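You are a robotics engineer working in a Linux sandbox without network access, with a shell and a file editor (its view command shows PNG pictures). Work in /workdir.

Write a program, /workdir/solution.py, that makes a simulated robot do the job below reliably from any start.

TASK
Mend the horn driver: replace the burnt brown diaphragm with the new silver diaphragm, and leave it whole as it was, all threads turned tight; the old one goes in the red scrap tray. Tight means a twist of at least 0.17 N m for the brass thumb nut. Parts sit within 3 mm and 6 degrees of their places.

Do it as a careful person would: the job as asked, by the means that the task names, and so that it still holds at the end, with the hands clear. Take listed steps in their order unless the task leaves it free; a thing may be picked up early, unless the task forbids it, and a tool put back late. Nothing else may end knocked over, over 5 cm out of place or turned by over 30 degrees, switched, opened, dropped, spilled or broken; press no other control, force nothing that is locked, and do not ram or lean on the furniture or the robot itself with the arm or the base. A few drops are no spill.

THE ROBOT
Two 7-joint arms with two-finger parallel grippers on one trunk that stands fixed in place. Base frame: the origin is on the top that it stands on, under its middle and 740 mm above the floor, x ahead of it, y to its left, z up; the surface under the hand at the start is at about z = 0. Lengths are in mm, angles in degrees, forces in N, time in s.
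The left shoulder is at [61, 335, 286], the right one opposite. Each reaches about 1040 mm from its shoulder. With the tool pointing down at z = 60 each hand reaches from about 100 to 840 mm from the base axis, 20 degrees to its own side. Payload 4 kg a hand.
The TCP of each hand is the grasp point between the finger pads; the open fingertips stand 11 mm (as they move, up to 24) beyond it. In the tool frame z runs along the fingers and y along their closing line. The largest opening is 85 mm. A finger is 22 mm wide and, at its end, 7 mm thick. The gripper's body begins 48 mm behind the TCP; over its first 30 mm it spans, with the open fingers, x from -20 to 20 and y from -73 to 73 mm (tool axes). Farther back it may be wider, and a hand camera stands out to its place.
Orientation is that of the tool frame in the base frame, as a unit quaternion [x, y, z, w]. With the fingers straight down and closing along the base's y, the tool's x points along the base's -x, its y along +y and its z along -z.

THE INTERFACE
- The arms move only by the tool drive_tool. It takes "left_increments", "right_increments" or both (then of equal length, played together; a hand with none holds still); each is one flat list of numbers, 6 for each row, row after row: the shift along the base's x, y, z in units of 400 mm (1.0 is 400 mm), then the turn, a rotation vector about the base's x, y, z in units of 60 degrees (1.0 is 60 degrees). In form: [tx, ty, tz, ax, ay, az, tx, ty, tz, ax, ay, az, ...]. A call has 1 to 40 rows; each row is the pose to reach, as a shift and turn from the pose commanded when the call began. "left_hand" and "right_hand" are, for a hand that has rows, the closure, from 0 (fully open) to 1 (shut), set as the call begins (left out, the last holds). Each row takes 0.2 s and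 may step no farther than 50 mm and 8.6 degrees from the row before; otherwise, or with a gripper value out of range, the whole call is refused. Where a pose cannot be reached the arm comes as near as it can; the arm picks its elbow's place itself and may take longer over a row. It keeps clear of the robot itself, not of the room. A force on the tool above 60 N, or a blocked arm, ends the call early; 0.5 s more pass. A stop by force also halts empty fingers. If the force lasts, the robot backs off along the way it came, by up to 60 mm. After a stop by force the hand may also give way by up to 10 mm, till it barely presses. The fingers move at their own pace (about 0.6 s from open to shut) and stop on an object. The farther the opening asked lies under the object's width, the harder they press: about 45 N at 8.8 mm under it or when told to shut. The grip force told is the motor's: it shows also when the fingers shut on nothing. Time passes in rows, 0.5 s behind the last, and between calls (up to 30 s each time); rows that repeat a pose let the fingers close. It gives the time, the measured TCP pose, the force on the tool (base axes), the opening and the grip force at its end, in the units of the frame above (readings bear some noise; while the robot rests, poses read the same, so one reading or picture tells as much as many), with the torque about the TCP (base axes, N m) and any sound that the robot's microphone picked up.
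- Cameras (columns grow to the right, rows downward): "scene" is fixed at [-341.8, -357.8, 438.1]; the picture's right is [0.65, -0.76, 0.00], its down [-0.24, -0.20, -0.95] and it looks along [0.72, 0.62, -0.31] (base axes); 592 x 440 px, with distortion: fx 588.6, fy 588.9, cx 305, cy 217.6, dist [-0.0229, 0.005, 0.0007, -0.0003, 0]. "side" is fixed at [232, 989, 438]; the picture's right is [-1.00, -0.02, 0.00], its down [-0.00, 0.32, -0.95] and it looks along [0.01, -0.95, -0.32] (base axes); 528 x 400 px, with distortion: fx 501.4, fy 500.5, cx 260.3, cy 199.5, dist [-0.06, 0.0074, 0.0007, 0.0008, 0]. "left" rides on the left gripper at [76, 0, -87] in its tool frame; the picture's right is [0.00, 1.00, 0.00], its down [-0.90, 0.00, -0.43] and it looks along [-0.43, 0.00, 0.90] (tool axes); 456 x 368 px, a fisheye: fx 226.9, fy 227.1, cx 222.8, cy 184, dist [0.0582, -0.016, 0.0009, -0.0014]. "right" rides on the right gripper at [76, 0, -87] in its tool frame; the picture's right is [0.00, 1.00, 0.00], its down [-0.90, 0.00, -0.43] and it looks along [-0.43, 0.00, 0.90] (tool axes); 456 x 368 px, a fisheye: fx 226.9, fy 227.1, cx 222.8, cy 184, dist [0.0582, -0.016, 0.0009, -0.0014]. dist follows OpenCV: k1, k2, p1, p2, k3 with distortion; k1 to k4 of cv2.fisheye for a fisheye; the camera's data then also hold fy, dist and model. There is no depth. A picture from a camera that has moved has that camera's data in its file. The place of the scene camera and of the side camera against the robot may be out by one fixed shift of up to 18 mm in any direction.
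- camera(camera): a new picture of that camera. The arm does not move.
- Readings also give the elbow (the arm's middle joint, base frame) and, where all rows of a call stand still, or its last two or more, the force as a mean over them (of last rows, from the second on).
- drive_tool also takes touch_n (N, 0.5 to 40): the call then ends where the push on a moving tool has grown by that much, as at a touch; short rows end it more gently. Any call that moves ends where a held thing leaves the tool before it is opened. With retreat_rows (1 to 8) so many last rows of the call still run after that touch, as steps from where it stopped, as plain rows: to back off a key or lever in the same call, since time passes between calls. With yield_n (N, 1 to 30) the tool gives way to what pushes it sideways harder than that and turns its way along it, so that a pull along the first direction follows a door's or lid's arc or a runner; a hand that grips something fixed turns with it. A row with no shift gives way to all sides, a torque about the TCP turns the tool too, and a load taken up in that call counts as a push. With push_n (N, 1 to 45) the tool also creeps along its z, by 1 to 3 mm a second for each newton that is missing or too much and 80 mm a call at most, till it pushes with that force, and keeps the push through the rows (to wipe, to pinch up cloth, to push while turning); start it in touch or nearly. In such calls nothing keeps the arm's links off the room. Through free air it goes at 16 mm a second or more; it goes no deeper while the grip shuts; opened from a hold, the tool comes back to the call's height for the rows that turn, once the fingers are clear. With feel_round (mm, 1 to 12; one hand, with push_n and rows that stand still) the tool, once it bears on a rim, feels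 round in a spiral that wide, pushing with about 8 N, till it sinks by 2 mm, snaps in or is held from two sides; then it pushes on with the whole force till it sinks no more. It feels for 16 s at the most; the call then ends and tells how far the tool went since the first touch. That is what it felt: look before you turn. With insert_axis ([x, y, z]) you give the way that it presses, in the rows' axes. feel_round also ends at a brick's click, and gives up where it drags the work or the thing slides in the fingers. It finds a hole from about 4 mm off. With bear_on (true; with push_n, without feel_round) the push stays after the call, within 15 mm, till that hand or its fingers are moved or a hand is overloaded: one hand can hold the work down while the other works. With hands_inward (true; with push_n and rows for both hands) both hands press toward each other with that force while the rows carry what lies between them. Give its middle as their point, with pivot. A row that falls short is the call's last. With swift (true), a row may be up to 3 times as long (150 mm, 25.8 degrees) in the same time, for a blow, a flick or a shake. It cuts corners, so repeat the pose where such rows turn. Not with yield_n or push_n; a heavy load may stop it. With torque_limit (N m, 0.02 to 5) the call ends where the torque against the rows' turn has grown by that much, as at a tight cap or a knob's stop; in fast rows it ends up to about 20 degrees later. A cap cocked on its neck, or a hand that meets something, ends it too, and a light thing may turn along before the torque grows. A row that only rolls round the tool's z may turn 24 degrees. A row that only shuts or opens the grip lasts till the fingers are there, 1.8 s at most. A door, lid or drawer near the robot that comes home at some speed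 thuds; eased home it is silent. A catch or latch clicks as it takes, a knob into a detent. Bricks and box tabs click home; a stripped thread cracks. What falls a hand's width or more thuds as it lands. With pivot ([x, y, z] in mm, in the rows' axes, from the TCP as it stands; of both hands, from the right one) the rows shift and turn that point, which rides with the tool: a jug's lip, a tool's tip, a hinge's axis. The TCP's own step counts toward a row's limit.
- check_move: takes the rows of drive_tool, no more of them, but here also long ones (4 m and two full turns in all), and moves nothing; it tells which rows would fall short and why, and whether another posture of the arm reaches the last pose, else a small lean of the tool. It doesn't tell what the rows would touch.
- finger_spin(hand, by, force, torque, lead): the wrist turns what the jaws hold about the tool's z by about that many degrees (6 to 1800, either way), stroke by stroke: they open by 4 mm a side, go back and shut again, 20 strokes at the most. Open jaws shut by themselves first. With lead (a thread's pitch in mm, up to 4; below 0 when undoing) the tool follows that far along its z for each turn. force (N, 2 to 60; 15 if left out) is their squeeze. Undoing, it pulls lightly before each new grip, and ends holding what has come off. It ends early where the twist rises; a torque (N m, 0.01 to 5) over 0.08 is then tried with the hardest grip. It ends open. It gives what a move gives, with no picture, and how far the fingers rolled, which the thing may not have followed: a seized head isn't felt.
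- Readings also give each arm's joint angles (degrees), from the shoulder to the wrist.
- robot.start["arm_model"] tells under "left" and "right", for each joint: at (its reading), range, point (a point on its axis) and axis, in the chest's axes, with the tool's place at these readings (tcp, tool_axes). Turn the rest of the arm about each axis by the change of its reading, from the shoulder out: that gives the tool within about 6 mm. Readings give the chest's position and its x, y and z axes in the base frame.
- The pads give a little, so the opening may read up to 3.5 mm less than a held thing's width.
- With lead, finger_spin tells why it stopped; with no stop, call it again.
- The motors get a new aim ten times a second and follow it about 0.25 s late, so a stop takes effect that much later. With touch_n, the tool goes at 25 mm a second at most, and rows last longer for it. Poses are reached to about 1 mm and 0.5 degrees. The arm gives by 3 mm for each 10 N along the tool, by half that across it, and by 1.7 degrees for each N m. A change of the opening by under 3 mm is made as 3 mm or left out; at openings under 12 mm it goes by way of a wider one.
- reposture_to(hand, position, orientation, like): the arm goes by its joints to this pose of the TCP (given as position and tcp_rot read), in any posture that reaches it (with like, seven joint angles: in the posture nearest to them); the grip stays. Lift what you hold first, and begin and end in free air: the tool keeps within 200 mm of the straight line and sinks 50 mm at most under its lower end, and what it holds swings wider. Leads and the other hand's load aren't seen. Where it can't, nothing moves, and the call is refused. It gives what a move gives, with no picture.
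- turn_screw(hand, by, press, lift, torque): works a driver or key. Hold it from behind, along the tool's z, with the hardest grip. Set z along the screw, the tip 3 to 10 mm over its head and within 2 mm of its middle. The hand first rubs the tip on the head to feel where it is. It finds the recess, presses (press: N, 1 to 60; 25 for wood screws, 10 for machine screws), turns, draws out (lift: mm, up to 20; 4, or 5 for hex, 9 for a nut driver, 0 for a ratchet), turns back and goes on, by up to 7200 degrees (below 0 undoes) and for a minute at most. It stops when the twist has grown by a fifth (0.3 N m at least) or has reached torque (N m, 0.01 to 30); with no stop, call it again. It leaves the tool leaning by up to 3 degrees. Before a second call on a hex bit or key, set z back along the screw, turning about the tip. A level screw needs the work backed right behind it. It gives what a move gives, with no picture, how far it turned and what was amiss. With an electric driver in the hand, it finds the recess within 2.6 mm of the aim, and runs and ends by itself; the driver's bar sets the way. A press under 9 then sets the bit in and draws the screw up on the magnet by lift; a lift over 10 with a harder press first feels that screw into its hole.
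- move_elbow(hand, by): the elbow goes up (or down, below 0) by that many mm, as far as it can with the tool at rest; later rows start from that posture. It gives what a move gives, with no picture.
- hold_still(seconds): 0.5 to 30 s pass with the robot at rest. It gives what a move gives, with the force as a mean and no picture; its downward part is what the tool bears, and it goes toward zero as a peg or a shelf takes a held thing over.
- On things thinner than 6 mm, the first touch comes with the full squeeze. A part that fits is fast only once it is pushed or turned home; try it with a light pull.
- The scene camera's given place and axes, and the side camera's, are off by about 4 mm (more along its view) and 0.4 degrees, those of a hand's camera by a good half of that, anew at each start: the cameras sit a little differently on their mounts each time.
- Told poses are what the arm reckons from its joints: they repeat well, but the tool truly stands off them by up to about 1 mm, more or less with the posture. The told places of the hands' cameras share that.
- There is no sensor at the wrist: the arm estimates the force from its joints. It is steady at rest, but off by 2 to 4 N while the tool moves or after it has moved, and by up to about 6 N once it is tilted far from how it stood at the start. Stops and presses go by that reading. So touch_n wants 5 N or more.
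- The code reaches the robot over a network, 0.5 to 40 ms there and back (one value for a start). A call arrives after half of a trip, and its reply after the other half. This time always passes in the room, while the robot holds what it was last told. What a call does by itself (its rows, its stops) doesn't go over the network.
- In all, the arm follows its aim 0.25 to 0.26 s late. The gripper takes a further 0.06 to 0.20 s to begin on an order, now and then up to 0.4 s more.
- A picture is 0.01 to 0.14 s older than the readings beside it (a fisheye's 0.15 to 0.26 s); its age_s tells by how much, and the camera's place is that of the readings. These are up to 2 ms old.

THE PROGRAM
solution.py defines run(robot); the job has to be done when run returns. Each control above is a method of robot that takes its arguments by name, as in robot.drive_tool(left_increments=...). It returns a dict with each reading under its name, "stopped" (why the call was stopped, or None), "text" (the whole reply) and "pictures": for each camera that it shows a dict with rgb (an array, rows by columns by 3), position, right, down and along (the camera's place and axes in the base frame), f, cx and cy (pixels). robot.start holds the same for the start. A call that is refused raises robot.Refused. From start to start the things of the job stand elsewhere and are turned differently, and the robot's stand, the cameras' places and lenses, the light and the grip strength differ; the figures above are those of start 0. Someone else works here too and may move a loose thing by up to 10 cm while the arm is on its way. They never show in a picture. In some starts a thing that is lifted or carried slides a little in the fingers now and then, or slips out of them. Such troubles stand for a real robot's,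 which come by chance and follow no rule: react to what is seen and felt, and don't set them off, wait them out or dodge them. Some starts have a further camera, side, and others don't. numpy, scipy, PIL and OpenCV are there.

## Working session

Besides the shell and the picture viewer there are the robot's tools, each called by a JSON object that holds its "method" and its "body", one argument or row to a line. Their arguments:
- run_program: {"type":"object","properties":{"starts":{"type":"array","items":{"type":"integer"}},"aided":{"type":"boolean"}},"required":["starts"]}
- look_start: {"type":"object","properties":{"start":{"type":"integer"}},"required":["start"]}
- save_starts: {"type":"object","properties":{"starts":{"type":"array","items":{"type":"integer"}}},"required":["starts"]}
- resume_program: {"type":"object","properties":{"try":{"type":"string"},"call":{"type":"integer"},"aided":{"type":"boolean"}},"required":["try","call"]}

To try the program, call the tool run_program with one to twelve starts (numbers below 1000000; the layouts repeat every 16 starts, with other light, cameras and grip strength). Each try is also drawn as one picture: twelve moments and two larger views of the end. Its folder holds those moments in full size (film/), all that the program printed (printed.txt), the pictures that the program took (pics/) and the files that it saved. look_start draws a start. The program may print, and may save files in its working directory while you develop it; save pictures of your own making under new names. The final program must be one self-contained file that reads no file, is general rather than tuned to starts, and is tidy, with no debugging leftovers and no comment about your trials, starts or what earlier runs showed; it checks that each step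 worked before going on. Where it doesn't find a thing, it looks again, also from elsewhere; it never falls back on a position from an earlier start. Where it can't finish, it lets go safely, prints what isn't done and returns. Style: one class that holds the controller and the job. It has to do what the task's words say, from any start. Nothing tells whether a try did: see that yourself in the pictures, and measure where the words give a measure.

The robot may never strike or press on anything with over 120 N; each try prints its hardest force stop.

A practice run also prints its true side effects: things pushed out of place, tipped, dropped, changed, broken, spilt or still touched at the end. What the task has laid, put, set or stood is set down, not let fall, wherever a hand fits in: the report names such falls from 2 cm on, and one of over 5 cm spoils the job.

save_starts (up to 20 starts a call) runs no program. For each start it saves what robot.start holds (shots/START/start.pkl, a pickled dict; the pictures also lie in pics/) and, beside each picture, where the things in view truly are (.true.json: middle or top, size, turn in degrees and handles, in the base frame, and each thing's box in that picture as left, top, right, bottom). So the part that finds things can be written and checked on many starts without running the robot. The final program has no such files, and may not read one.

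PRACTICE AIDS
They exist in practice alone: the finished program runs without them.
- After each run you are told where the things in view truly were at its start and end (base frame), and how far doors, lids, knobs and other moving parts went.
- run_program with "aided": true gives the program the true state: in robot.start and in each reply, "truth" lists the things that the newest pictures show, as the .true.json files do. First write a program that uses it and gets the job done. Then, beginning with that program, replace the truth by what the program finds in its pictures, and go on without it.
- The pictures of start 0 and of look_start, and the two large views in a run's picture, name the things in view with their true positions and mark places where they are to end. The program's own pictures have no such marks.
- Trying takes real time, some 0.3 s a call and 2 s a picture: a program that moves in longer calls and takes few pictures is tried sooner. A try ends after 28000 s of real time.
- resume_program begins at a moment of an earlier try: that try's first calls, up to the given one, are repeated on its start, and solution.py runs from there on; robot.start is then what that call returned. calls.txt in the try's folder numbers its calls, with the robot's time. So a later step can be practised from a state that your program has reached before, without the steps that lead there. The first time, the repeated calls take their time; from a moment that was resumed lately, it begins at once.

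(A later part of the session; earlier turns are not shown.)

View /tmp/m_scene.png

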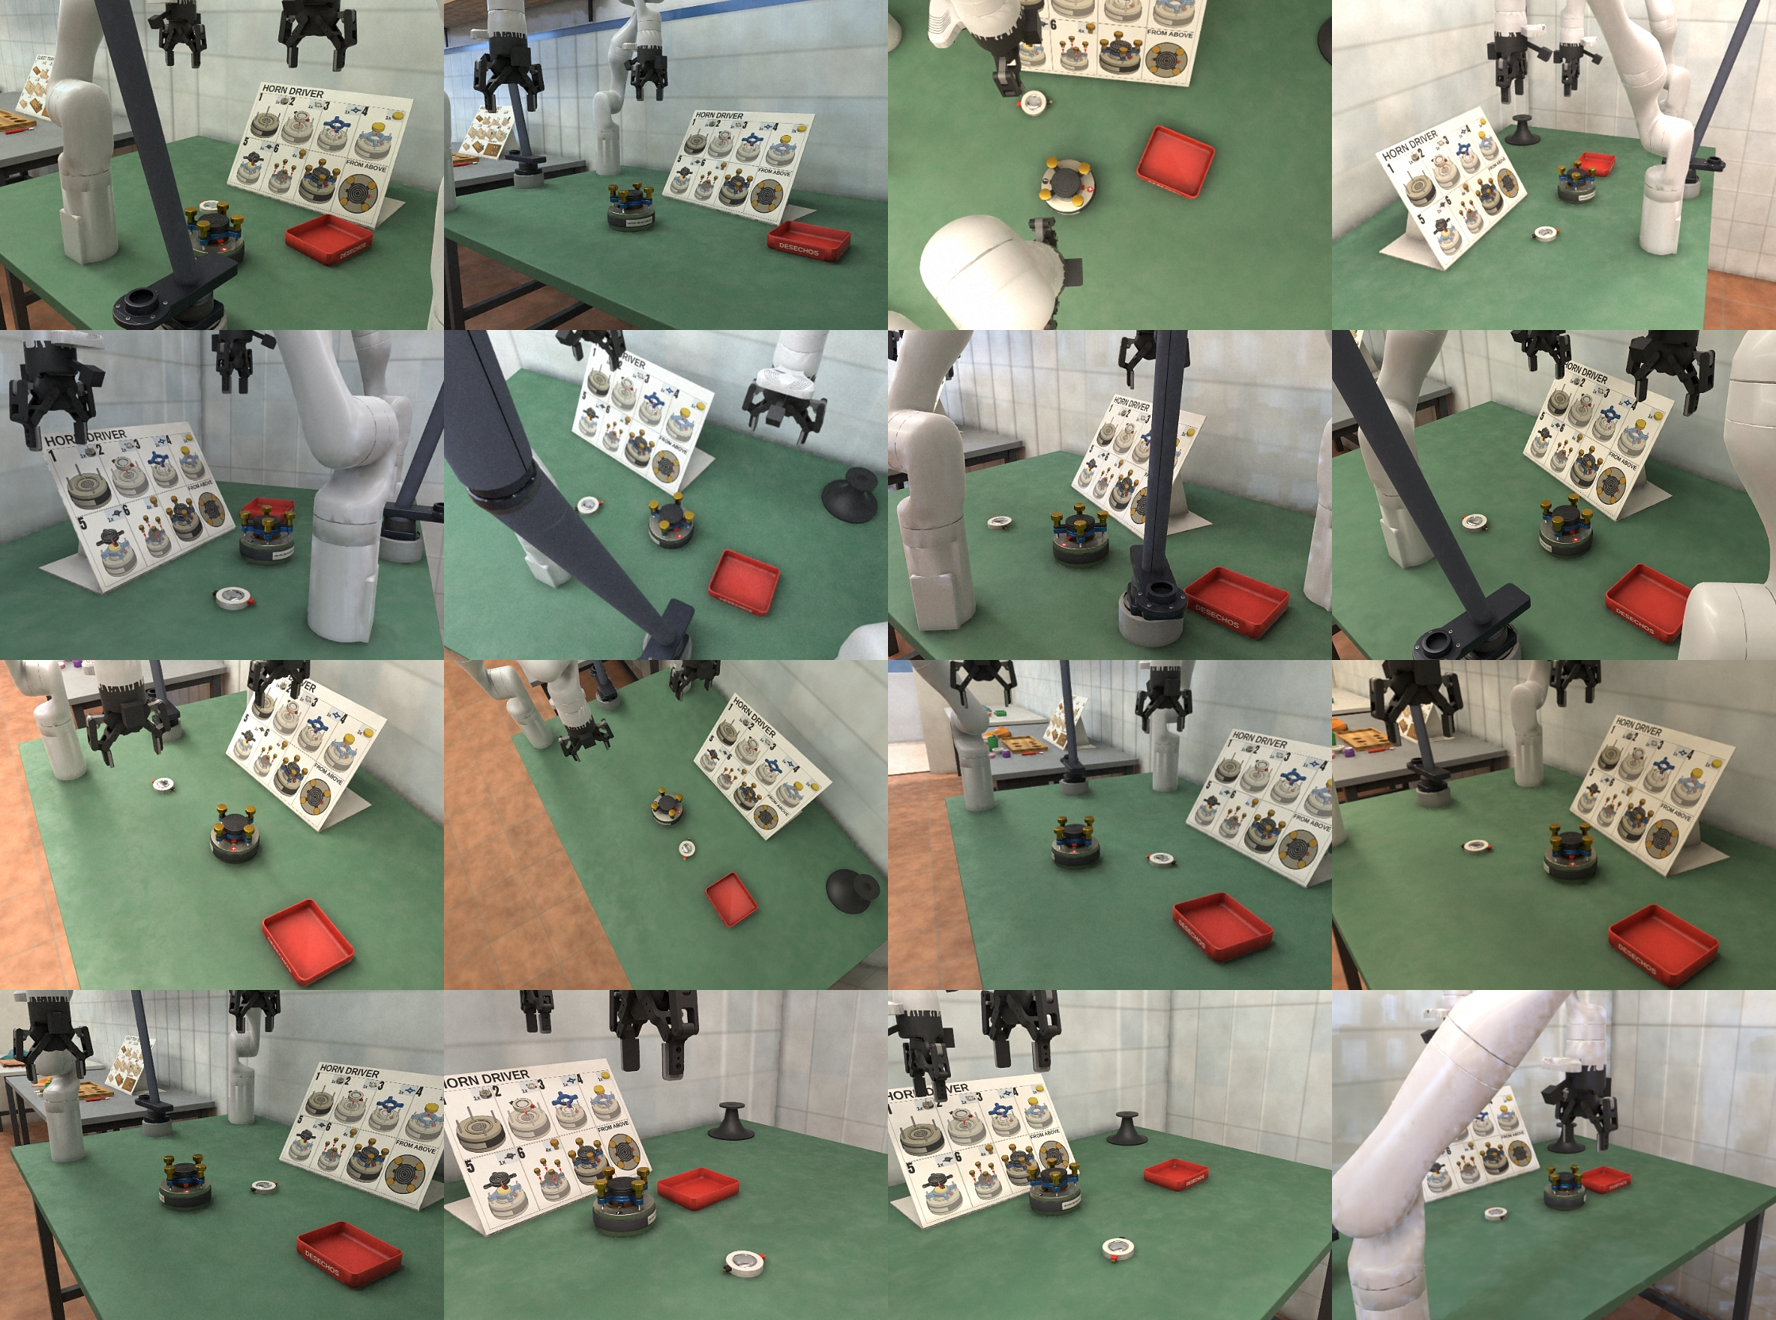

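View /tmp/m_right.png

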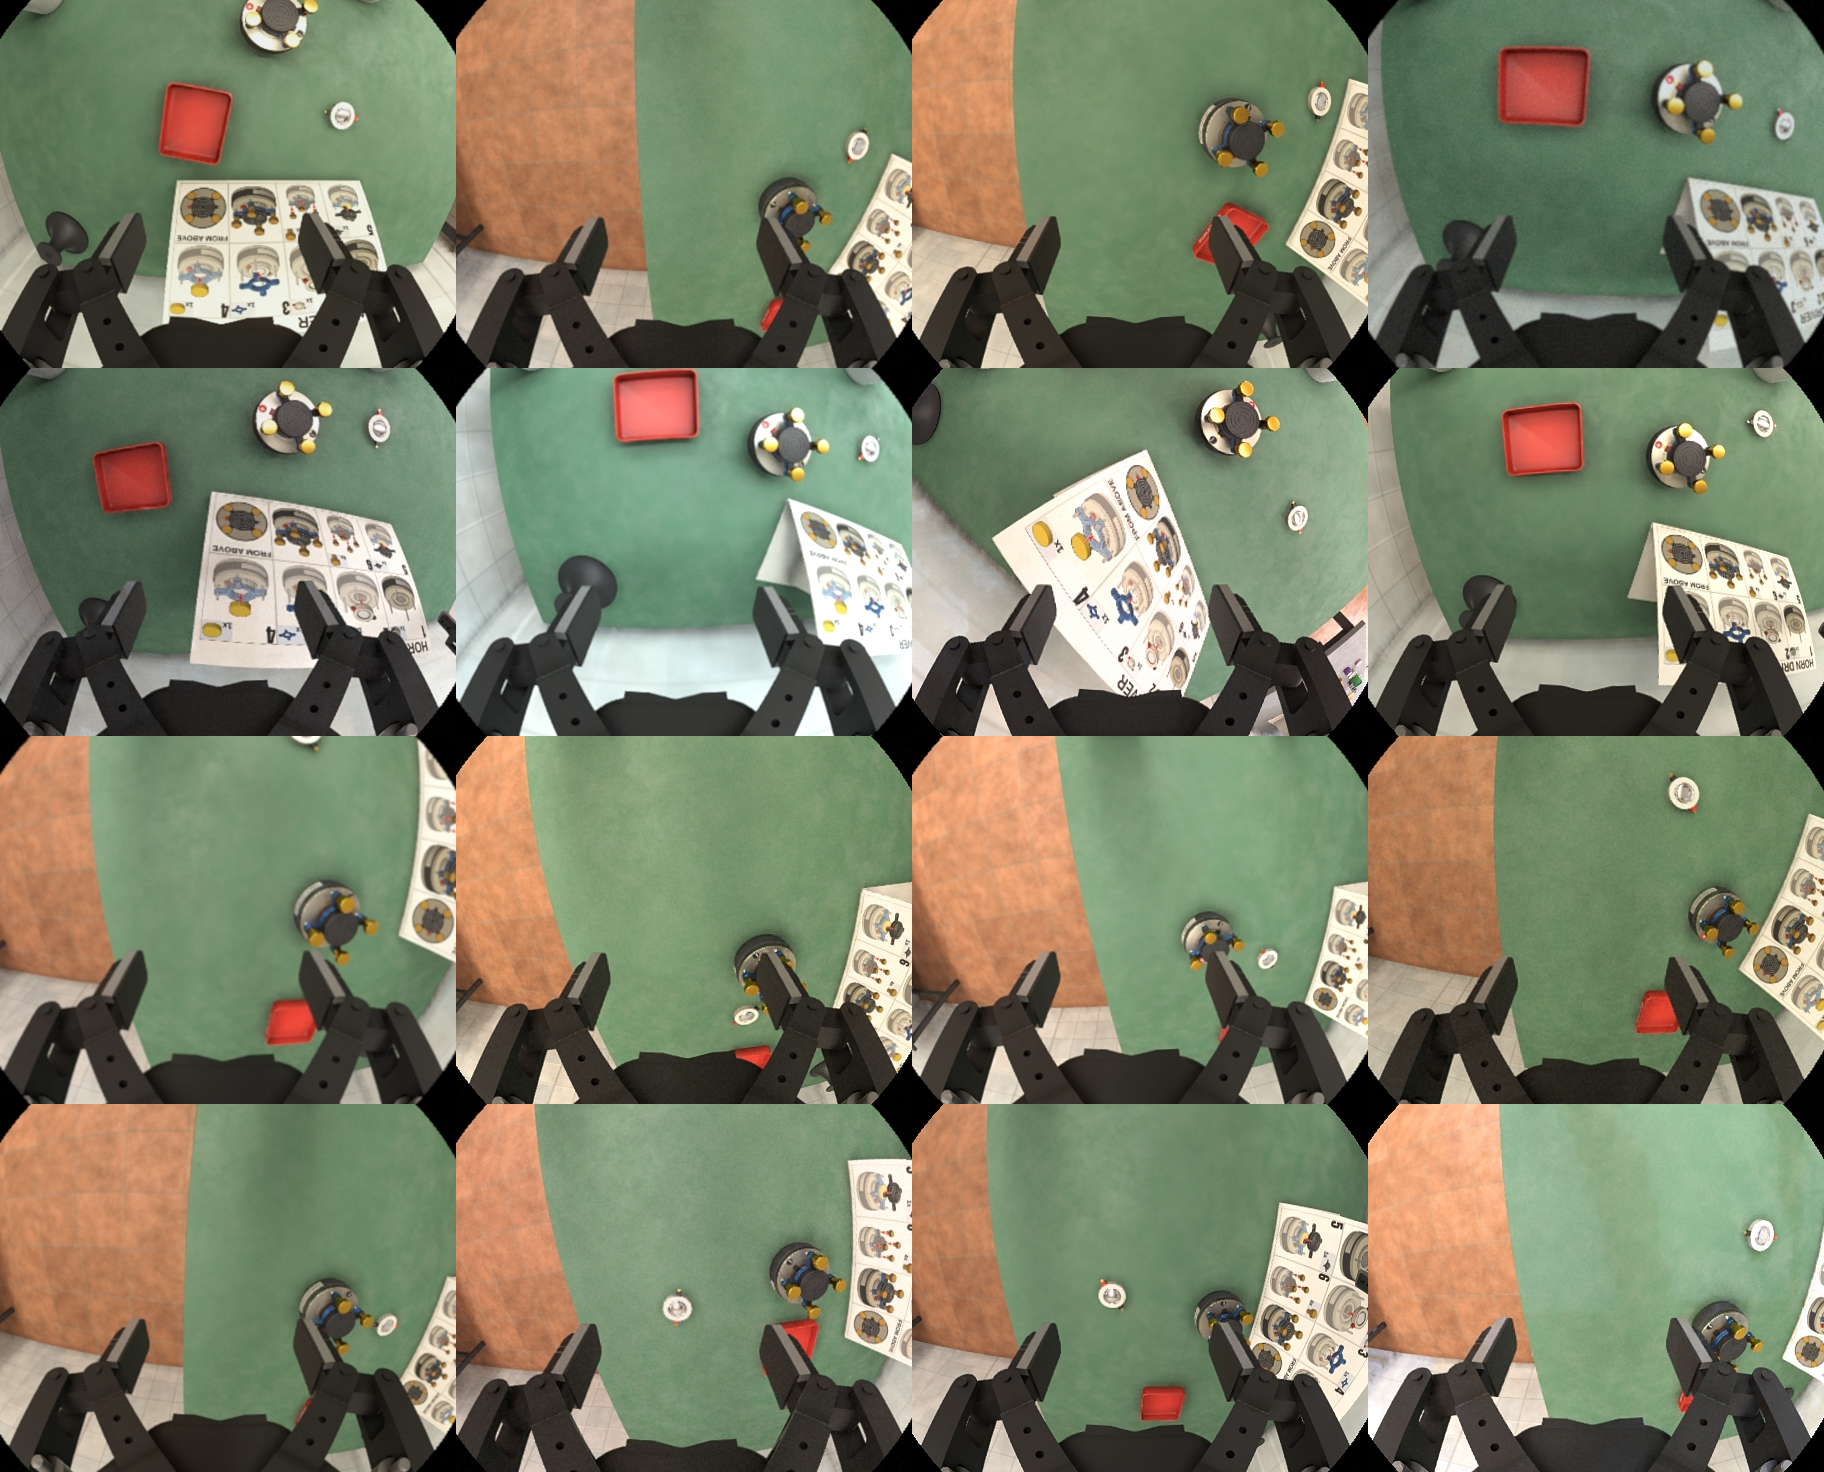

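```bash
cd /workdir; python3 -c "
import json,pickle,glob
for i in range(16):
    seen=set()
    for f in glob.glob(f'shots/{i}/pics/*.true.json'):
        for t in json.load(open(f))['things']:
            k=(t['name'],tuple(t.get('centre',t.get('top'))))
            if k in seen: continue
            seen.add(k)
            if 'tray' in t['name'] or 'flare' in t['name'] or t['name'] not in ('horn driver magnet','new silver diaphragm','blue clamp ring','black back cover','burnt brown diaphragm','leaflet','brass thumb nut'): print(i,t)
"; cat shots/1/pics/000_scene.true.json
```

```text
0 {'name': 'red scrap tray', 'top': [379.0, -9.0, 4.0], 'size': [128.0, 108.0], 'yaw': -12.0}
0 {'name': 'red scrap tray', 'centre': [379.0, -9.0, 15.0], 'size': [140.0, 120.0, 30.0], 'yaw': -12.0, 'tilt': 0, 'foot_top_z': [0.0, 30.0], 'box': [154, 220, 233, 257]}
1 {'name': 'red scrap tray', 'top': [979.0, 3.0, 4.0], 'size': [128.0, 108.0], 'yaw': -1.0}
2 {'name': 'red scrap tray', 'top': [725.0, -15.0, 4.0], 'size': [128.0, 108.0], 'yaw': -26.0}
2 {'name': 'red scrap tray', 'centre': [725.0, -15.0, 15.0], 'size': [140.0, 120.0, 30.0], 'yaw': -26.0, 'tilt': 0, 'foot_top_z': [0.0, 30.0], 'box': [237, 218, 303, 246]}
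3 {'name': 'red scrap tray', 'top': [302.0, -108.0, 4.0], 'size': [128.0, 108.0], 'yaw': -95.0}
3 {'name': 'red scrap tray', 'centre': [302.0, -108.0, 15.0], 'size': [140.0, 120.0, 30.0], 'yaw': -95.0, 'tilt': 0, 'foot_top_z': [0.0, 30.0], 'box': [315, 310, 443, 351]}
4 {'name': 'red scrap tray', 'top': [347.0, -150.0, 4.0], 'size': [128.0, 108.0], 'yaw': -87.0}
4 {'name': 'red scrap tray', 'centre': [347.0, -150.0, 15.0], 'size': [140.0, 120.0, 30.0], 'yaw': -87.0, 'tilt': 0, 'foot_top_z': [0.0, 30.0], 'box': [265, 189, 306, 213]}
5 {'name': 'red scrap tray', 'top': [217.0, -89.0, 4.0], 'size': [128.0, 108.0], 'yaw': -88.0}
5 {'name': 'red scrap tray', 'centre': [217.0, -89.0, 15.0], 'size': [140.0, 120.0, 30.0], 'yaw': -88.0, 'tilt': 0, 'foot_top_z': [0.0, 30.0], 'box': [279, 174, 331, 208]}
5 {'name': 'horn flare', 'centre': [584.0, -267.0, 49.0], 'size': [150.0, 150.0, 97.0], 'yaw': -88.0, 'tilt': 0, 'foot_top_z': [0.0, 97.0], 'box': [158, 129, 203, 175]}
6 {'name': 'red scrap tray', 'top': [39.0, -148.0, 4.0], 'size': [128.0, 108.0], 'yaw': -137.0}
7 {'name': 'red scrap tray', 'top': [277.0, -125.0, 4.0], 'size': [128.0, 108.0], 'yaw': -88.0}
7 {'name': 'red scrap tray', 'centre': [277.0, -125.0, 15.0], 'size': [140.0, 120.0, 30.0], 'yaw': -88.0, 'tilt': 0, 'foot_top_z': [0.0, 30.0], 'box': [246, 207, 292, 230]}
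8 {'name': 'red scrap tray', 'top': [853.0, -70.0, 4.0], 'size': [128.0, 108.0], 'yaw': -1.0}
9 {'name': 'red scrap tray', 'top': [978.0, 24.0, 4.0], 'size': [128.0, 108.0], 'yaw': 4.0}
10 {'name': 'red scrap tray', 'top': [893.0, 67.0, 4.0], 'size': [128.0, 108.0], 'yaw': 7.0}
11 {'name': 'red scrap tray', 'top': [864.0, -58.0, 4.0], 'size': [128.0, 108.0], 'yaw': -5.0}
12 {'name': 'red scrap tray', 'top': [910.0, -149.0, 4.0], 'size': [128.0, 108.0], 'yaw': -6.0}
13 {'name': 'red scrap tray', 'top': [711.0, 154.0, 4.0], 'size': [128.0, 108.0], 'yaw': -173.0}
14 {'name': 'red scrap tray', 'top': [943.0, -61.0, 4.0], 'size': [128.0, 108.0], 'yaw': -2.0}
15 {'name': 'red scrap tray', 'top': [827.0, 9.0, 4.0], 'size': [128.0, 108.0], 'yaw': 2.0}
{"time_s": 0.0, "things": [{"name": "horn driver magnet", "centre": [585.0, -108.0, 41.0], "size": [115.0, 115.0, 81.0], "yaw": 66.0, "tilt": 0, "foot_top_z": [0.0, 81.0], "box": [217, 270, 282, 310]}, {"name": "new silver diaphragm", "centre": [456.0, 37.0, 8.0], "size": [72.0, 56.0, 15.0], "yaw": -20.0, "tilt": 0, "foot_top_z": [0.0, 15.0]}, {"name": "blue clamp ring", "centre": [585.0, -108.0, 61.0], "size": [81.0, 81.0, 10.0], "yaw": 66.0, "tilt": 0, "foot_top_z": [56.0, 66.0], "box": [221, 264, 277, 278]}, {"name": "black back cover", "centre": [585.0, -108.0, 74.0], "size": [81.0, 81.0, 16.0], "yaw": 66.0, "tilt": 0, "foot_top_z": [66.0, 82.0], "box": [221, 253, 277, 273]}, {"name": "brass thumb nut", "centre": [568.0, -65.0, 83.0], "size": [22.0, 22.0, 25.0], "yaw": 66.0, "tilt": 0, "foot_top_z": [71.0, 96.0], "box": [251, 242, 264, 254]}, {"name": "brass thumb nut", "centre": [542.0, -125.0, 83.0], "size": [22.0, 22.0, 25.0], "yaw": 66.0, "tilt": 0, "foot_top_z": [71.0, 96.0], "box": [219, 246, 232, 261]}, {"name": "brass thumb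 nut", "centre": [601.0, -151.0, 83.0], "size": [22.0, 22.0, 25.0], "yaw": 66.0, "tilt": 0, "foot_top_z": [71.0, 96.0], "box": [232, 253, 246, 270]}, {"name": "brass thumb nut", "centre": [627.0, -91.0, 83.0], "size": [22.0, 22.0, 25.0], "yaw": 66.0, "tilt": 0, "foot_top_z": [71.0, 96.0], "box": [266, 249, 280, 265]}, {"name": "burnt brown diaphragm", "centre": [585.0, -108.0, 51.0], "size": [72.0, 56.0, 15.0], "yaw": 66.0, "tilt": 0, "foot_top_z": [44.0, 59.0], "box": [228, 272, 265, 280]}, {"name": "red scrap tray", "top": [979.0, 3.0, 4.0], "size": [128.0, 108.0], "yaw": -1.0}, {"name": "leaflet", "centre": [690.0, 221.0, 133.0], "size": [420.0, 193.0, 265.0], "yaw": -10.0, "tilt": 0, "foot_top_z": [0.0, 265.0], "box": [290, 146, 498, 302]}]}
```

View /tmp/m_left.png

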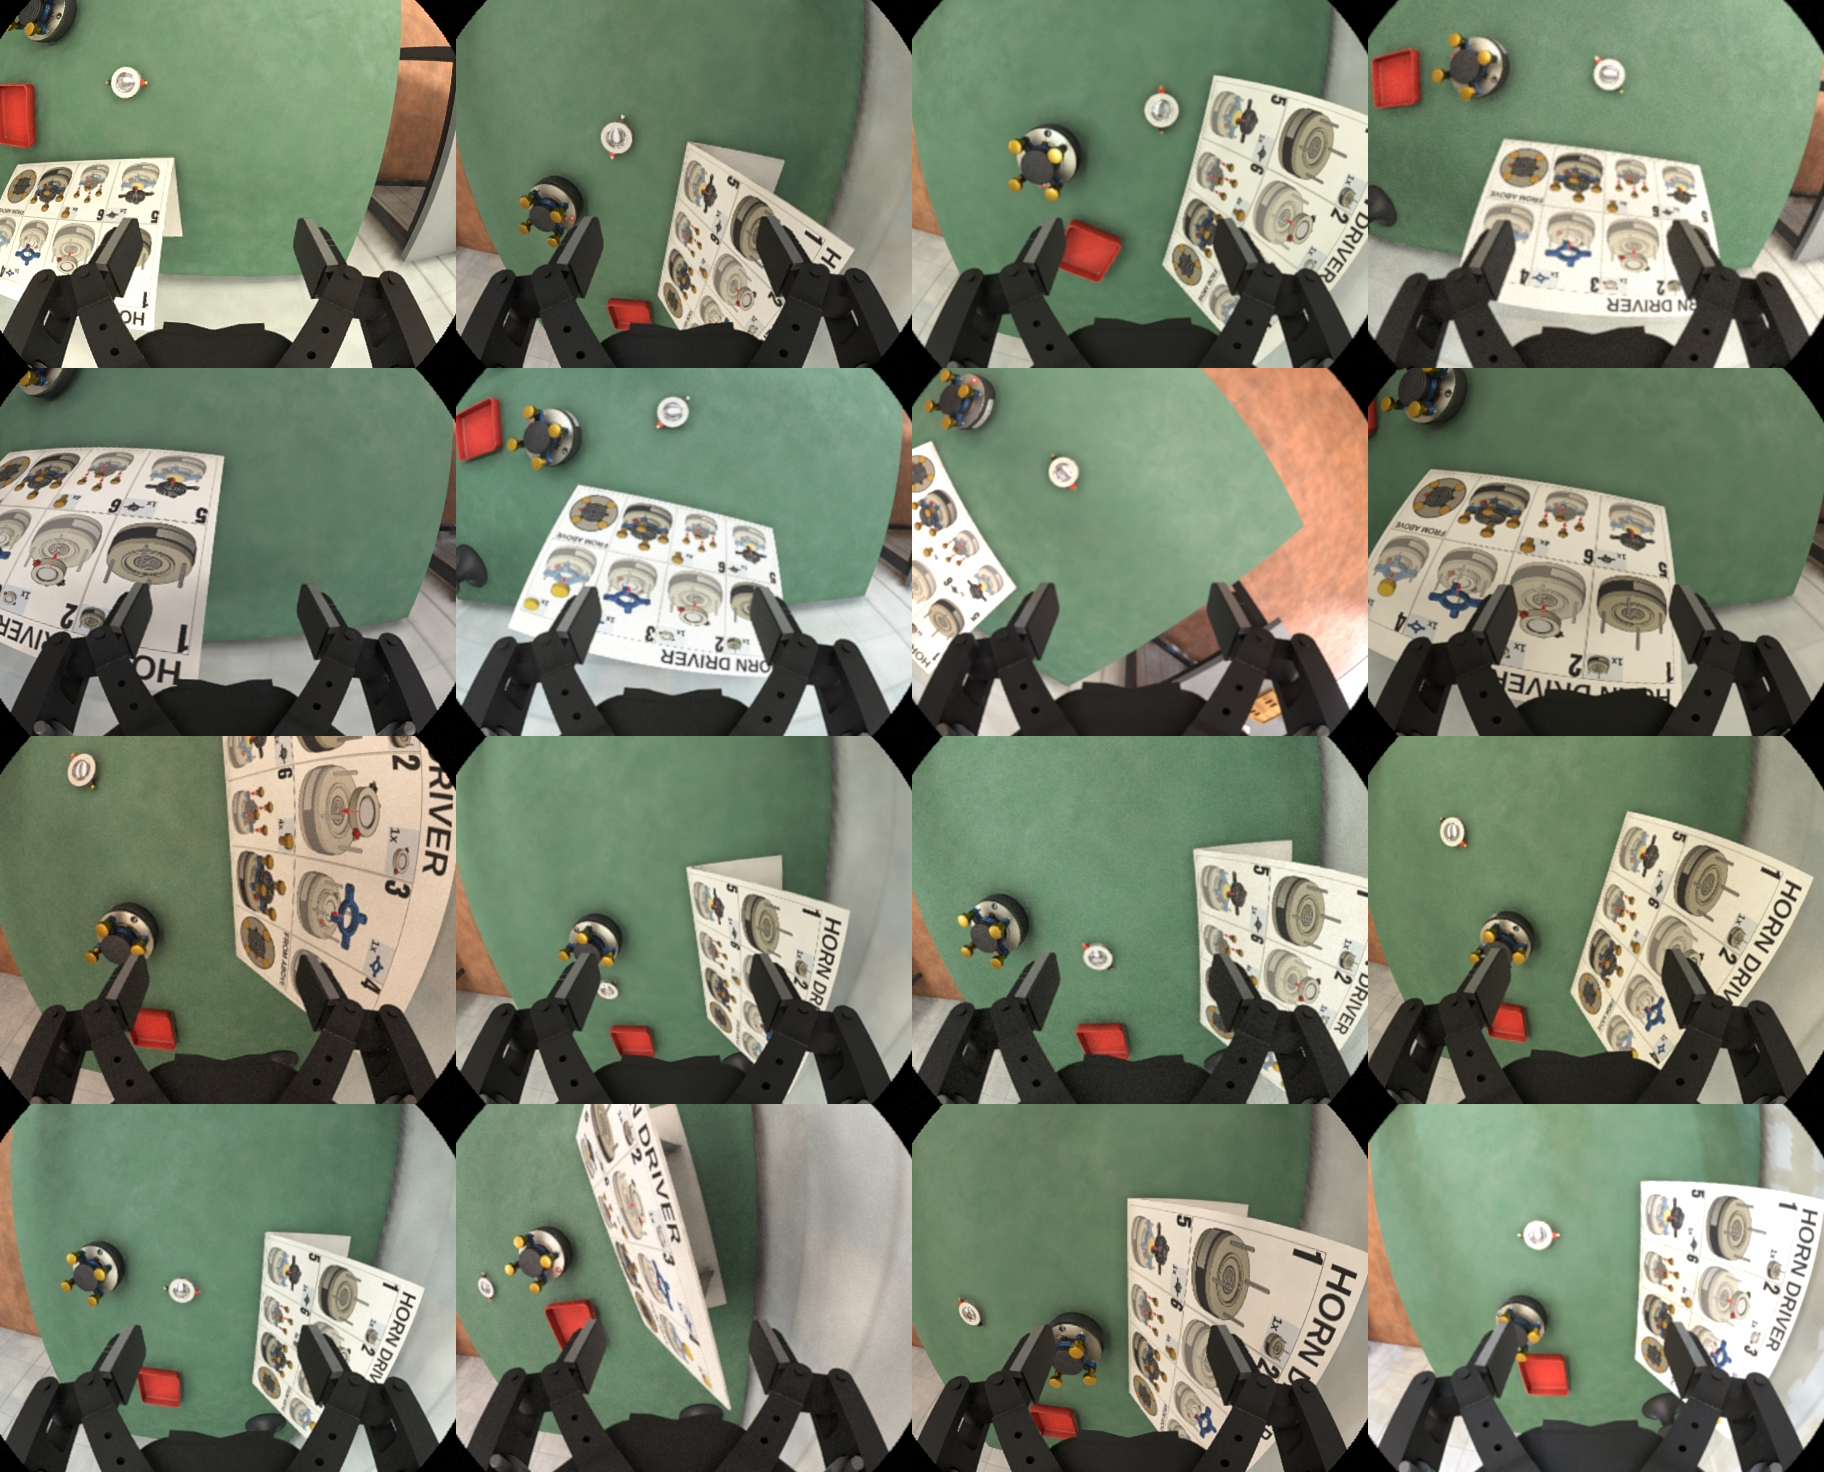

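```bash
cd /workdir; cat > dev.py <<'EOF'
import numpy as np, pickle, time
from scipy.spatial.transform import Rotation as Rot
def down(yaw, tilt=0.0):
    """tool pointing down; yaw 0: tool x along -x. tilt>0 leans tool z toward tool -x (away from camera)"""
    return Rot.from_euler('z',yaw,degrees=True)*Rot.from_quat([0,1,0,0])*Rot.from_euler('y',-tilt,degrees=True)
class Dev:
    def __init__(s,robot):
        s.r=robot; s.st=robot.start
        s.cmd={h:(np.array(s.st[h+'_position'],float),Rot.from_quat(s.st[h+'_tcp_rot'])) for h in('left','right')}
        s.n=0
    def show(s,tag,r,h):
        print(tag,'t',r['time_s'],'p',r[h+'_position'],'q',r[h+'_tcp_rot'],'F',r[h+'_wrist_force'],'T',r[h+'_torque'],'w',r[h+'_grip_width'],r[h+'_grasp_force'],'J',r[h+'_joint angles'],'stop',r['stopped'],list(r.get('pictures',{})))
    def sync(s,h):
        s.cmd[h]=(np.array(s.st[h+'_position'],float),Rot.from_quat(s.st[h+'_tcp_rot']))
    def go(s,h,p=None,R=None,step=40,astep=8,hold=1,grip=None,tag='go',**kw):
        p0,R0=s.cmd[h]
        p=p0 if p is None else np.array(p,float); R=R0 if R is None else R
        d=p-p0; rv=(R*R0.inv()).as_rotvec(degrees=True)
        n=max(1,int(np.ceil(max(np.linalg.norm(d)/step,np.linalg.norm(rv)/astep))))
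        if n+hold>40:
            s.go(h,p0+d/2,Rot.from_rotvec(rv/2,degrees=True)*R0,step,astep,0,grip,tag,**kw)
            return s.go(h,p,R,step,astep,hold,grip,tag,**kw)
        rows=[]
        for k in list(range(1,n+1))+[n]*hold: rows+=list(d*k/n/400)+list(rv*k/n/60)
        a={h+'_increments':[float(x) for x in rows]}
        if grip is not None: a[h+'_hand']=float(grip)
        t=time.time()
        s.st=s.r.drive_tool(**a,**kw)
        s.cmd[h]=(p,R)
        if s.st['stopped']: s.sync(h)
        s.show(tag,s.st,h)
        return s.st
    def pic(s,c,tag=''):
        r=s.r.camera(camera=c)
        pickle.dump(r,open(f'p_{s.n:03d}_{tag}.pkl','wb')); s.n+=1
        return r
EOF
cat > solution.py <<'EOF'
import sys,os,time
print(os.getcwd(), os.listdir('.'))
sys.path.insert(0,'/workdir')
from dev import *
def run(robot):
    d=Dev(robot)
    print(robot.start['truth'])
    print([a for a in dir(robot) if not a.startswith('_')])
    h='right'
    t=time.time()
    r=d.go(h,[495+76,-58,250],down(0))
    print(time.time()-t); print(r['text']); print(r.keys())
    t=time.time()
    r=d.pic(h,'top')
    print(time.time()-t); print(r['text']); print(r.keys())
    d.go(h,[495+30,-58,130],down(0))
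    d.pic(h,'top2')
    d.go(h,[495,-58,125],down(0))
    d.pic(h,'top3')
    d.go(h,[419+20,139,200],down(0))
    d.go(h,[419+20,139,50],down(0))
    d.pic(h,'dia')
    d.go(h,[419+20,139,200],down(0))
    for c in (0.1,0.3,0.5,0.7,0.9,1.0,0.0):
        d.go(h,grip=c,hold=4,tag=f'grip{c}')
        d.pic(h,f'grip{c}')
EOF
```

```text
(no output)
```

{"method": "run_program", "body": {
  "starts": [2],
  "aided": true
}}

```text
start 2: the program ran to its end; ended at 20 s after 24 calls; force stops 0; side effects: none; picture: runs/002_start2/film.png
truly, at the start (base frame, mm): horn driver magnet middle [495.0, -58.0, 41.0], turned -13.0 degrees; new silver diaphragm middle [419.0, 139.0, 8.0], turned -178.0 degrees; blue clamp ring middle [495.0, -58.0, 61.0], turned -13.0 degrees; black back cover middle [495.0, -58.0, 74.0], turned -13.0 degrees; brass thumb nut middle [534.0, -34.0, 83.0], turned -13.0 degrees; brass thumb nut middle [470.0, -19.0, 83.0], turned -13.0 degrees; brass thumb nut middle [456.0, -83.0, 83.0], turned -13.0 degrees; brass thumb nut middle [519.0, -97.0, 83.0], turned -13.0 degrees; burnt brown diaphragm middle [495.0, -58.0, 51.0], turned -13.0 degrees; red scrap tray top [725.0, -15.0, 4.0], turned -26.0 degrees; leaflet middle [578.0, 288.0, 133.0], turned -9.0 degrees; red scrap tray middle [725.0, -15.0, 15.0], turned -26.0 degrees
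truly, at the end (base frame, mm): horn driver magnet middle [495.0, -58.0, 41.0], turned -13.0 degrees; new silver diaphragm middle [419.0, 139.0, 8.0], turned -178.0 degrees; blue clamp ring middle [495.0, -58.0, 61.0], turned -13.0 degrees; black back cover middle [495.0, -58.0, 74.0], turned -13.0 degrees; brass thumb nut middle [534.0, -34.0, 83.0], turned -13.0 degrees; brass thumb nut middle [470.0, -19.0, 83.0], turned -13.0 degrees; brass thumb nut middle [456.0, -83.0, 83.0], turned -13.0 degrees; brass thumb nut middle [519.0, -97.0, 83.0], turned -13.0 degrees; burnt brown diaphragm middle [495.0, -58.0, 51.0], turned -13.0 degrees; red scrap tray top [725.0, -15.0, 4.0], turned -26.0 degrees; leaflet middle [578.0, 288.0, 133.0], turned -9.0 degrees; red scrap tray middle [725.0, -15.0, 15.0], turned -26.0 degrees
t_grasp_force', 'left_joint angles', 'left_elbow', 'right_position', 'right_tcp_rot', 'right_wrist_force', 'right_torque', 'right_grip_width', 'right_grasp_force', 'right_joint angles', 'right_elbow', "right joints allow a turn about the tool's z of", 'chest position', 'chest axes', 'truth', 'pictures'])
0.5243387222290039
taken
dict_keys(['stopped', 'text', 'taken', 'truth', 'pictures'])
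go t 3.5 p [524.3, -58.5, 129.3] q [-0.001, 1.0, -0.001, 0.001] F [1.4, 0.7, 1.9] T [-0.09, 0.05, 0.08] w 85.3 0.0 J [5.0, 50.1, -48.9, 80.8, 39.1, 66.7, 121.0] stop None []
go t 4.4 p [494.6, -57.8, 125.1] q [-0.001, 1.0, -0.001, 0.002] F [0.8, -0.3, 1.1] T [0.19, 0.24, -0.02] w 85.3 0.1 J [4.5, 48.3, -50.2, 86.9, 39.9, 63.8, 116.8] stop None []
go t 5.4 p [480.5, -7.8, 143.9] q [-0.001, 1.0, -0.001, 0.001] F [0.5, -1.7, 0.5] T [0.07, 0.1, 0.04] w 85.3 0.0 J [11.2, 48.4, -50.1, 81.7, 38.5, 67.8, 113.8] stop None []
go t 6.1 p [480.7, -9.3, 139.3] q [-0.001, 1.0, -0.001, 0.001] F [-0.4, -0.8, 1.0] T [0.05, 0.04, 0.17] w 85.3 0.1 J [11.0, 48.7, -50.0, 82.2, 38.8, 67.2, 113.6] stop None []
go t 7.7 p [480.7, -8.9, 289.5] q [-0.001, 1.0, 0.0, 0.001] F [0.0, -1.5, 0.2] T [0.19, 0.0, 0.02] w 85.3 0.0 J [11.9, 40.5, -53.8, 66.1, 31.8, 87.5, 120.6] stop None []
grip0.1 t 9.4 p [480.8, -8.7, 288.9] q [-0.001, 1.0, 0.0, 0.001] F [-0.1, -1.2, 0.4] T [0.16, 0.0, 0.04] w 76.4 0.1 J [11.9, 40.6, -53.8, 66.1, 31.8, 87.5, 120.6] stop None []
grip0.3 t 11.2 p [480.8, -8.7, 288.9] q [-0.001, 1.0, 0.0, 0.001] F [-0.1, -1.1, 0.4] T [0.15, 0.0, 0.05] w 59.2 0.1 J [11.9, 40.6, -53.8, 66.1, 31.8, 87.5, 120.6] stop None []
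grip0.5 t 12.9 p [480.8, -8.7, 288.9] q [-0.001, 1.0, 0.0, 0.001] F [-0.1, -1.1, 0.4] T [0.15, 0.0, 0.04] w 42.4 0.1 J [11.9, 40.6, -53.8, 66.1, 31.8, 87.5, 120.6] stop None []
grip0.7 t 14.6 p [480.8, -8.7, 288.9] q [-0.001, 1.0, 0.0, 0.001] F [-0.1, -1.2, 0.3] T [0.16, 0.01, 0.04] w 25.2 0.0 J [11.9, 40.6, -53.8, 66.1, 31.8, 87.5, 120.6] stop None []
grip0.9 t 16.4 p [480.8, -8.7, 288.9] q [-0.001, 1.0, 0.0, 0.001] F [-0.1, -1.1, 0.4] T [0.16, 0.01, 0.04] w 8.8 0.0 J [11.9, 40.6, -53.8, 66.1, 31.8, 87.5, 120.6] stop None []
grip1.0 t 18.2 p [480.8, -8.7, 288.9] q [-0.001, 1.0, 0.0, 0.001] F [-0.1, -1.1, 0.3] T [0.16, 0.01, 0.04] w 0.0 43.4 J [11.9, 40.6, -53.8, 66.1, 31.8, 87.5, 120.6] stop None []
grip0.0 t 20.3 p [480.8, -8.8, 288.8] q [-0.001, 1.0, 0.0, 0.001] F [-0.1, -1.3, 0.2] T [0.18, 0.01, 0.04] w 85.3 0.0 J [11.9, 40.6, -53.8, 66.1, 31.8, 87.5, 120.6] stop None []
```

```bash
cd /workdir; ls -R runs | head -70; cat runs/002_start2/printed.txt | cut -c1-900 | head -60; cat runs/002_start2/calls.txt | cut -c1-250
```

```text
runs:
002_start2

runs/002_start2:
calls.txt
film
film.png
p_000_top.pkl
p_001_top2.pkl
p_002_top3.pkl
p_003_dia.pkl
p_004_grip0.1.pkl
p_005_grip0.3.pkl
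p_006_grip0.5.pkl
p_007_grip0.7.pkl
p_008_grip0.9.pkl
p_009_grip1.0.pkl
p_010_grip0.0.pkl
pics
printed.txt
solution.py

runs/002_start2/film:
00_0s.png
01_0s.png
02_5s.png
03_5s.png
04_5s.png
05_11s.png
06_11s.png
07_16s.png
08_16s.png
09_16s.png
10_20s.png
11_20s.png

runs/002_start2/pics:
000_left.json
000_left.png
000_right.json
000_right.png
000_scene.json
000_scene.png
000_side.json
000_side.png
002_right.json
002_right.png
004_right.json
004_right.png
006_right.json
006_right.png
010_right.json
010_right.png
013_right.json
013_right.png
016_right.json
016_right.png
018_right.json
018_right.png
020_right.json
020_right.png
023_right.json
023_right.png
025_right.json
025_right.png
027_right.json
027_right.png
/workdir/runs/002_start2 ['.link', 'solution.py', 'printed.txt', 'pics']
[{'name': 'horn driver magnet', 'centre': [495.0, -58.0, 41.0], 'size': [115.0, 115.0, 81.0], 'yaw': -13.0, 'tilt': 0, 'foot_top_z': [0.0, 81.0]}, {'name': 'new silver diaphragm', 'centre': [419.0, 139.0, 8.0], 'size': [72.0, 56.0, 15.0], 'yaw': -178.0, 'tilt': 0, 'foot_top_z': [0.0, 15.0]}, {'name': 'blue clamp ring', 'centre': [495.0, -58.0, 61.0], 'size': [81.0, 81.0, 10.0], 'yaw': -13.0, 'tilt': 0, 'foot_top_z': [56.0, 66.0]}, {'name': 'black back cover', 'centre': [495.0, -58.0, 74.0], 'size': [81.0, 81.0, 16.0], 'yaw': -13.0, 'tilt': 0, 'foot_top_z': [66.0, 82.0]}, {'name': 'brass thumb nut', 'centre': [534.0, -34.0, 83.0], 'size': [22.0, 22.0, 25.0], 'yaw': -13.0, 'tilt': 0, 'foot_top_z': [71.0, 96.0]}, {'name': 'brass thumb nut', 'centre': [470.0, -19.0, 83.0], 'size': [22.0, 22.0, 25.0], 'yaw': -13.0, 'tilt': 0, 'foot_top_z': [71.0, 96.0]}, {'name': 'brass thumb nut', 'centre': 
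['Refused', 'start']
go t 1.9 p [570.9, -57.5, 249.5] q [-0.001, 1.0, -0.001, 0.001] F [0.1, -1.0, 0.7] T [0.1, -0.04, 0.0] w 85.3 0.0 J [7.3, 48.3, -51.5, 58.3, 35.9, 87.4, 131.0] stop None []
1.112569808959961
time_s: 1.9
left_position: [449.4, 99.1, 304.4]
left_tcp_rot: [0.0, 1.0, 0.0, 0.0]
left_wrist_force: [0.1, 0.1, 0.2]
left_torque: [-0.03, 0.03, 0.02]
left_grip_width: 85.3
left_grasp_force: 0.1
left_joint angles: [8.9, 23.6, -32.9, 81.2, 12.8, 78.9, 138.0]
left_elbow: [224.0, 311.1, 673.0]
right_position: [570.9, -57.5, 249.5]
right_tcp_rot: [-0.001, 1.0, -0.001, 0.001]
right_wrist_force: [0.1, -1.0, 0.7]
right_torque: [0.1, -0.04, 0.0]
right_grip_width: 85.3
right_grasp_force: 0.0
right_joint angles: [7.3, 48.3, -51.5, 58.3, 35.9, 87.4, 131.0]
right_elbow: [369.0, -297.9, 569.9]
right joints allow a turn about the tool's z of: [340.0, -50.0]
chest position: [0.1, 0.0, 286.1]
chest axes: [[1.0, 0.0001, 0.0], [-0.0001, 1.0, 0.0], [0.0, 0.0, 1.0]]
dict_keys(['stopped', 'text', 'time_s', 'left_position', 'left_tcp_rot', 'left_wrist_force', 'left_torque', 'left_grip_width', 'left_grasp_force', 'left_joint angles', 'left_elbow', 'right_position', 'right_tcp_rot', 'right_wrist_force', 'right_torque', 'right_grip_width', 'right_grasp_force', 'right_joint angles', 'right_elbow', "right joints allow a turn about the tool's z of", 'chest position', 'chest axes', 'truth', 'pictures'])
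0.5243387222290039
taken
dict_keys(['stopped', 'text', 'taken', 'truth', 'pictures'])
go t 3.5 p [524.3, -58.5, 129.3] q [-0.001, 1.0, -0.001, 0.001] F [1.4, 0.7, 1.9] T [-0.09, 0.05, 0.08] w 85.3 0.0 J [5.0, 50.1, -48.9, 80.8, 39.1, 66.7, 121.0] stop None []
go t 4.4 p [494.6, -57.8, 125.1] q [-0.001, 1.0, -0.001, 0.002] F [0.8, -0.3, 1.1] T [0.19, 0.24, -0.02] w 85.3 0.1 J [4.5, 48.3, -50.2, 86.9, 39.9, 63.8, 116.8] stop None []
go t 5.4 p [480.5, -7.8, 143.9] q [-0.001, 1.0, -0.001, 0.001] F [0.5, -1.7, 0.5] T [0.07, 0.1, 0.04] w 85.3 0.0 J [11.2, 48.4, -50.1, 81.7, 38.5, 67.8, 113.8] stop None []
go t 6.1 p [480.7, -9.3, 139.3] q [-0.001, 1.0, -0.001, 0.001] F [-0.4, -0.8, 1.0] T [0.05, 0.04, 0.17] w 85.3 0.1 J [11.0, 48.7, -50.0, 82.2, 38.8, 67.2, 113.6] stop None []
go t 7.7 p [480.7, -8.9, 289.5] q [-0.001, 1.0, 0.0, 0.001] F [0.0, -1.5, 0.2] T [0.19, 0.0, 0.02] w 85.3 0.0 J [11.9, 40.5, -53.8, 66.1, 31.8, 87.5, 120.6] stop None []
grip0.1 t 9.4 p [480.8, -8.7, 288.9] q [-0.001, 1.0, 0.0, 0.001] F [-0.1, -1.2, 0.4] T [0.16, 0.0, 0.04] w 76.4 0.1 J [11.9, 40.6, -53.8, 66.1, 31.8, 87.5, 120.6] stop None []
grip0.3 t 11.2 p [480.8, -8.7, 288.9] q [-0.001, 1.0, 0.0, 0.001] F [-0.1, -1.1, 0.4] T [0.15, 0.0, 0.05] w 59.2 0.1 J [11.9, 40.6, -53.8, 66.1, 31.8, 87.5, 120.6] stop None []
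grip0.5 t 12.9 p [480.8, -8.7, 288.9] q [-0.001, 1.0, 0.0, 0.001] F [-0.1, -1.1, 0.4] T [0.15, 0.0, 0.04] w 42.4 0.1 J [11.9, 40.6, -53.8, 66.1, 31.8, 87.5, 120.6] stop None []
grip0.7 t 14.6 p [480.8, -8.7, 288.9] q [-0.001, 1.0, 0.0, 0.001] F [-0.1, -1.2, 0.3] T [0.16, 0.01, 0.04] w 25.2 0.0 J [11.9, 40.6, -53.8, 66.1, 31.8, 87.5, 120.6] stop None []
grip0.9 t 16.4 p [480.8, -8.7, 288.9] q [-0.001, 1.0, 0.0, 0.001] F [-0.1, -1.1, 0.4] T [0.16, 0.01, 0.04] w 8.8 0.0 J [11.9, 40.6, -53.8, 66.1, 31.8, 87.5, 120.6] stop None []
grip1.0 t 18.2 p [480.8, -8.7, 288.9] q [-0.001, 1.0, 0.0, 0.001] F [-0.1, -1.1, 0.3] T [0.16, 0.01, 0.04] w 0.0 43.4 J [11.9, 40.6, -53.8, 66.1, 31.8, 87.5, 120.6] stop None []
grip0.0 t 20.3 p [480.8, -8.8, 288.8] q [-0.001, 1.0, 0.0, 0.001] F [-0.1, -1.3, 0.2] T [0.18, 0.01, 0.04] w 85.3 0.0 J [11.9, 40.6, -53.8, 66.1, 31.8, 87.5, 120.6] stop None []
1 1.9 s drive_tool
2 1.9 s camera
3 3.5 s drive_tool
4 3.5 s camera
5 4.4 s drive_tool
6 4.5 s camera
7 5.4 s drive_tool
8 6.1 s drive_tool
9 6.1 s camera
10 7.7 s drive_tool
11 9.4 s drive_tool
12 9.4 s camera
13 11.2 s drive_tool
14 11.2 s camera
15 12.9 s drive_tool
16 12.9 s camera
17 14.6 s drive_tool
18 14.7 s camera
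19 16.4 s drive_tool
20 16.4 s camera
21 18.2 s drive_tool
22 18.2 s camera
23 20.3 s drive_tool
24 20.3 s camera
```

```bash
cd /workdir; cat > mont.py <<'EOF'
import sys
from PIL import Image, ImageDraw
def mont(files,out='/tmp/m.png',scale=2,cols=2,crop=None):
    ims=[Image.open(f).convert('RGB') for f in files]
    if crop: ims=[i.crop(crop) for i in ims]
    ims=[i.resize((int(i.width*scale),int(i.height*scale)),Image.BICUBIC) for i in ims]
    w=max(i.width for i in ims);h=max(i.height for i in ims)
    M=Image.new('RGB',(w*min(cols,len(ims)),h*((len(ims)+cols-1)//cols)))
    for k,i in enumerate(ims):
        ImageDraw.Draw(i).text((3,3),files[k].split('/')[-1],fill=(255,255,0))
        M.paste(i,((k%cols)*w,(k//cols)*h))
    M.save(out)
if __name__=='__main__':
    a=sys.argv[1:]
    crop=None
    if a[2].count(',')==3: crop=tuple(map(int,a.pop(2).split(',')))
    mont(a[2:],scale=float(a[0]),cols=int(a[1]),crop=crop)
EOF
P=runs/002_start2/pics; python3 mont.py 2 2 $P/002_right.png $P/004_right.png $P/006_right.png $P/025_right.png
```

```text
(no output)
```

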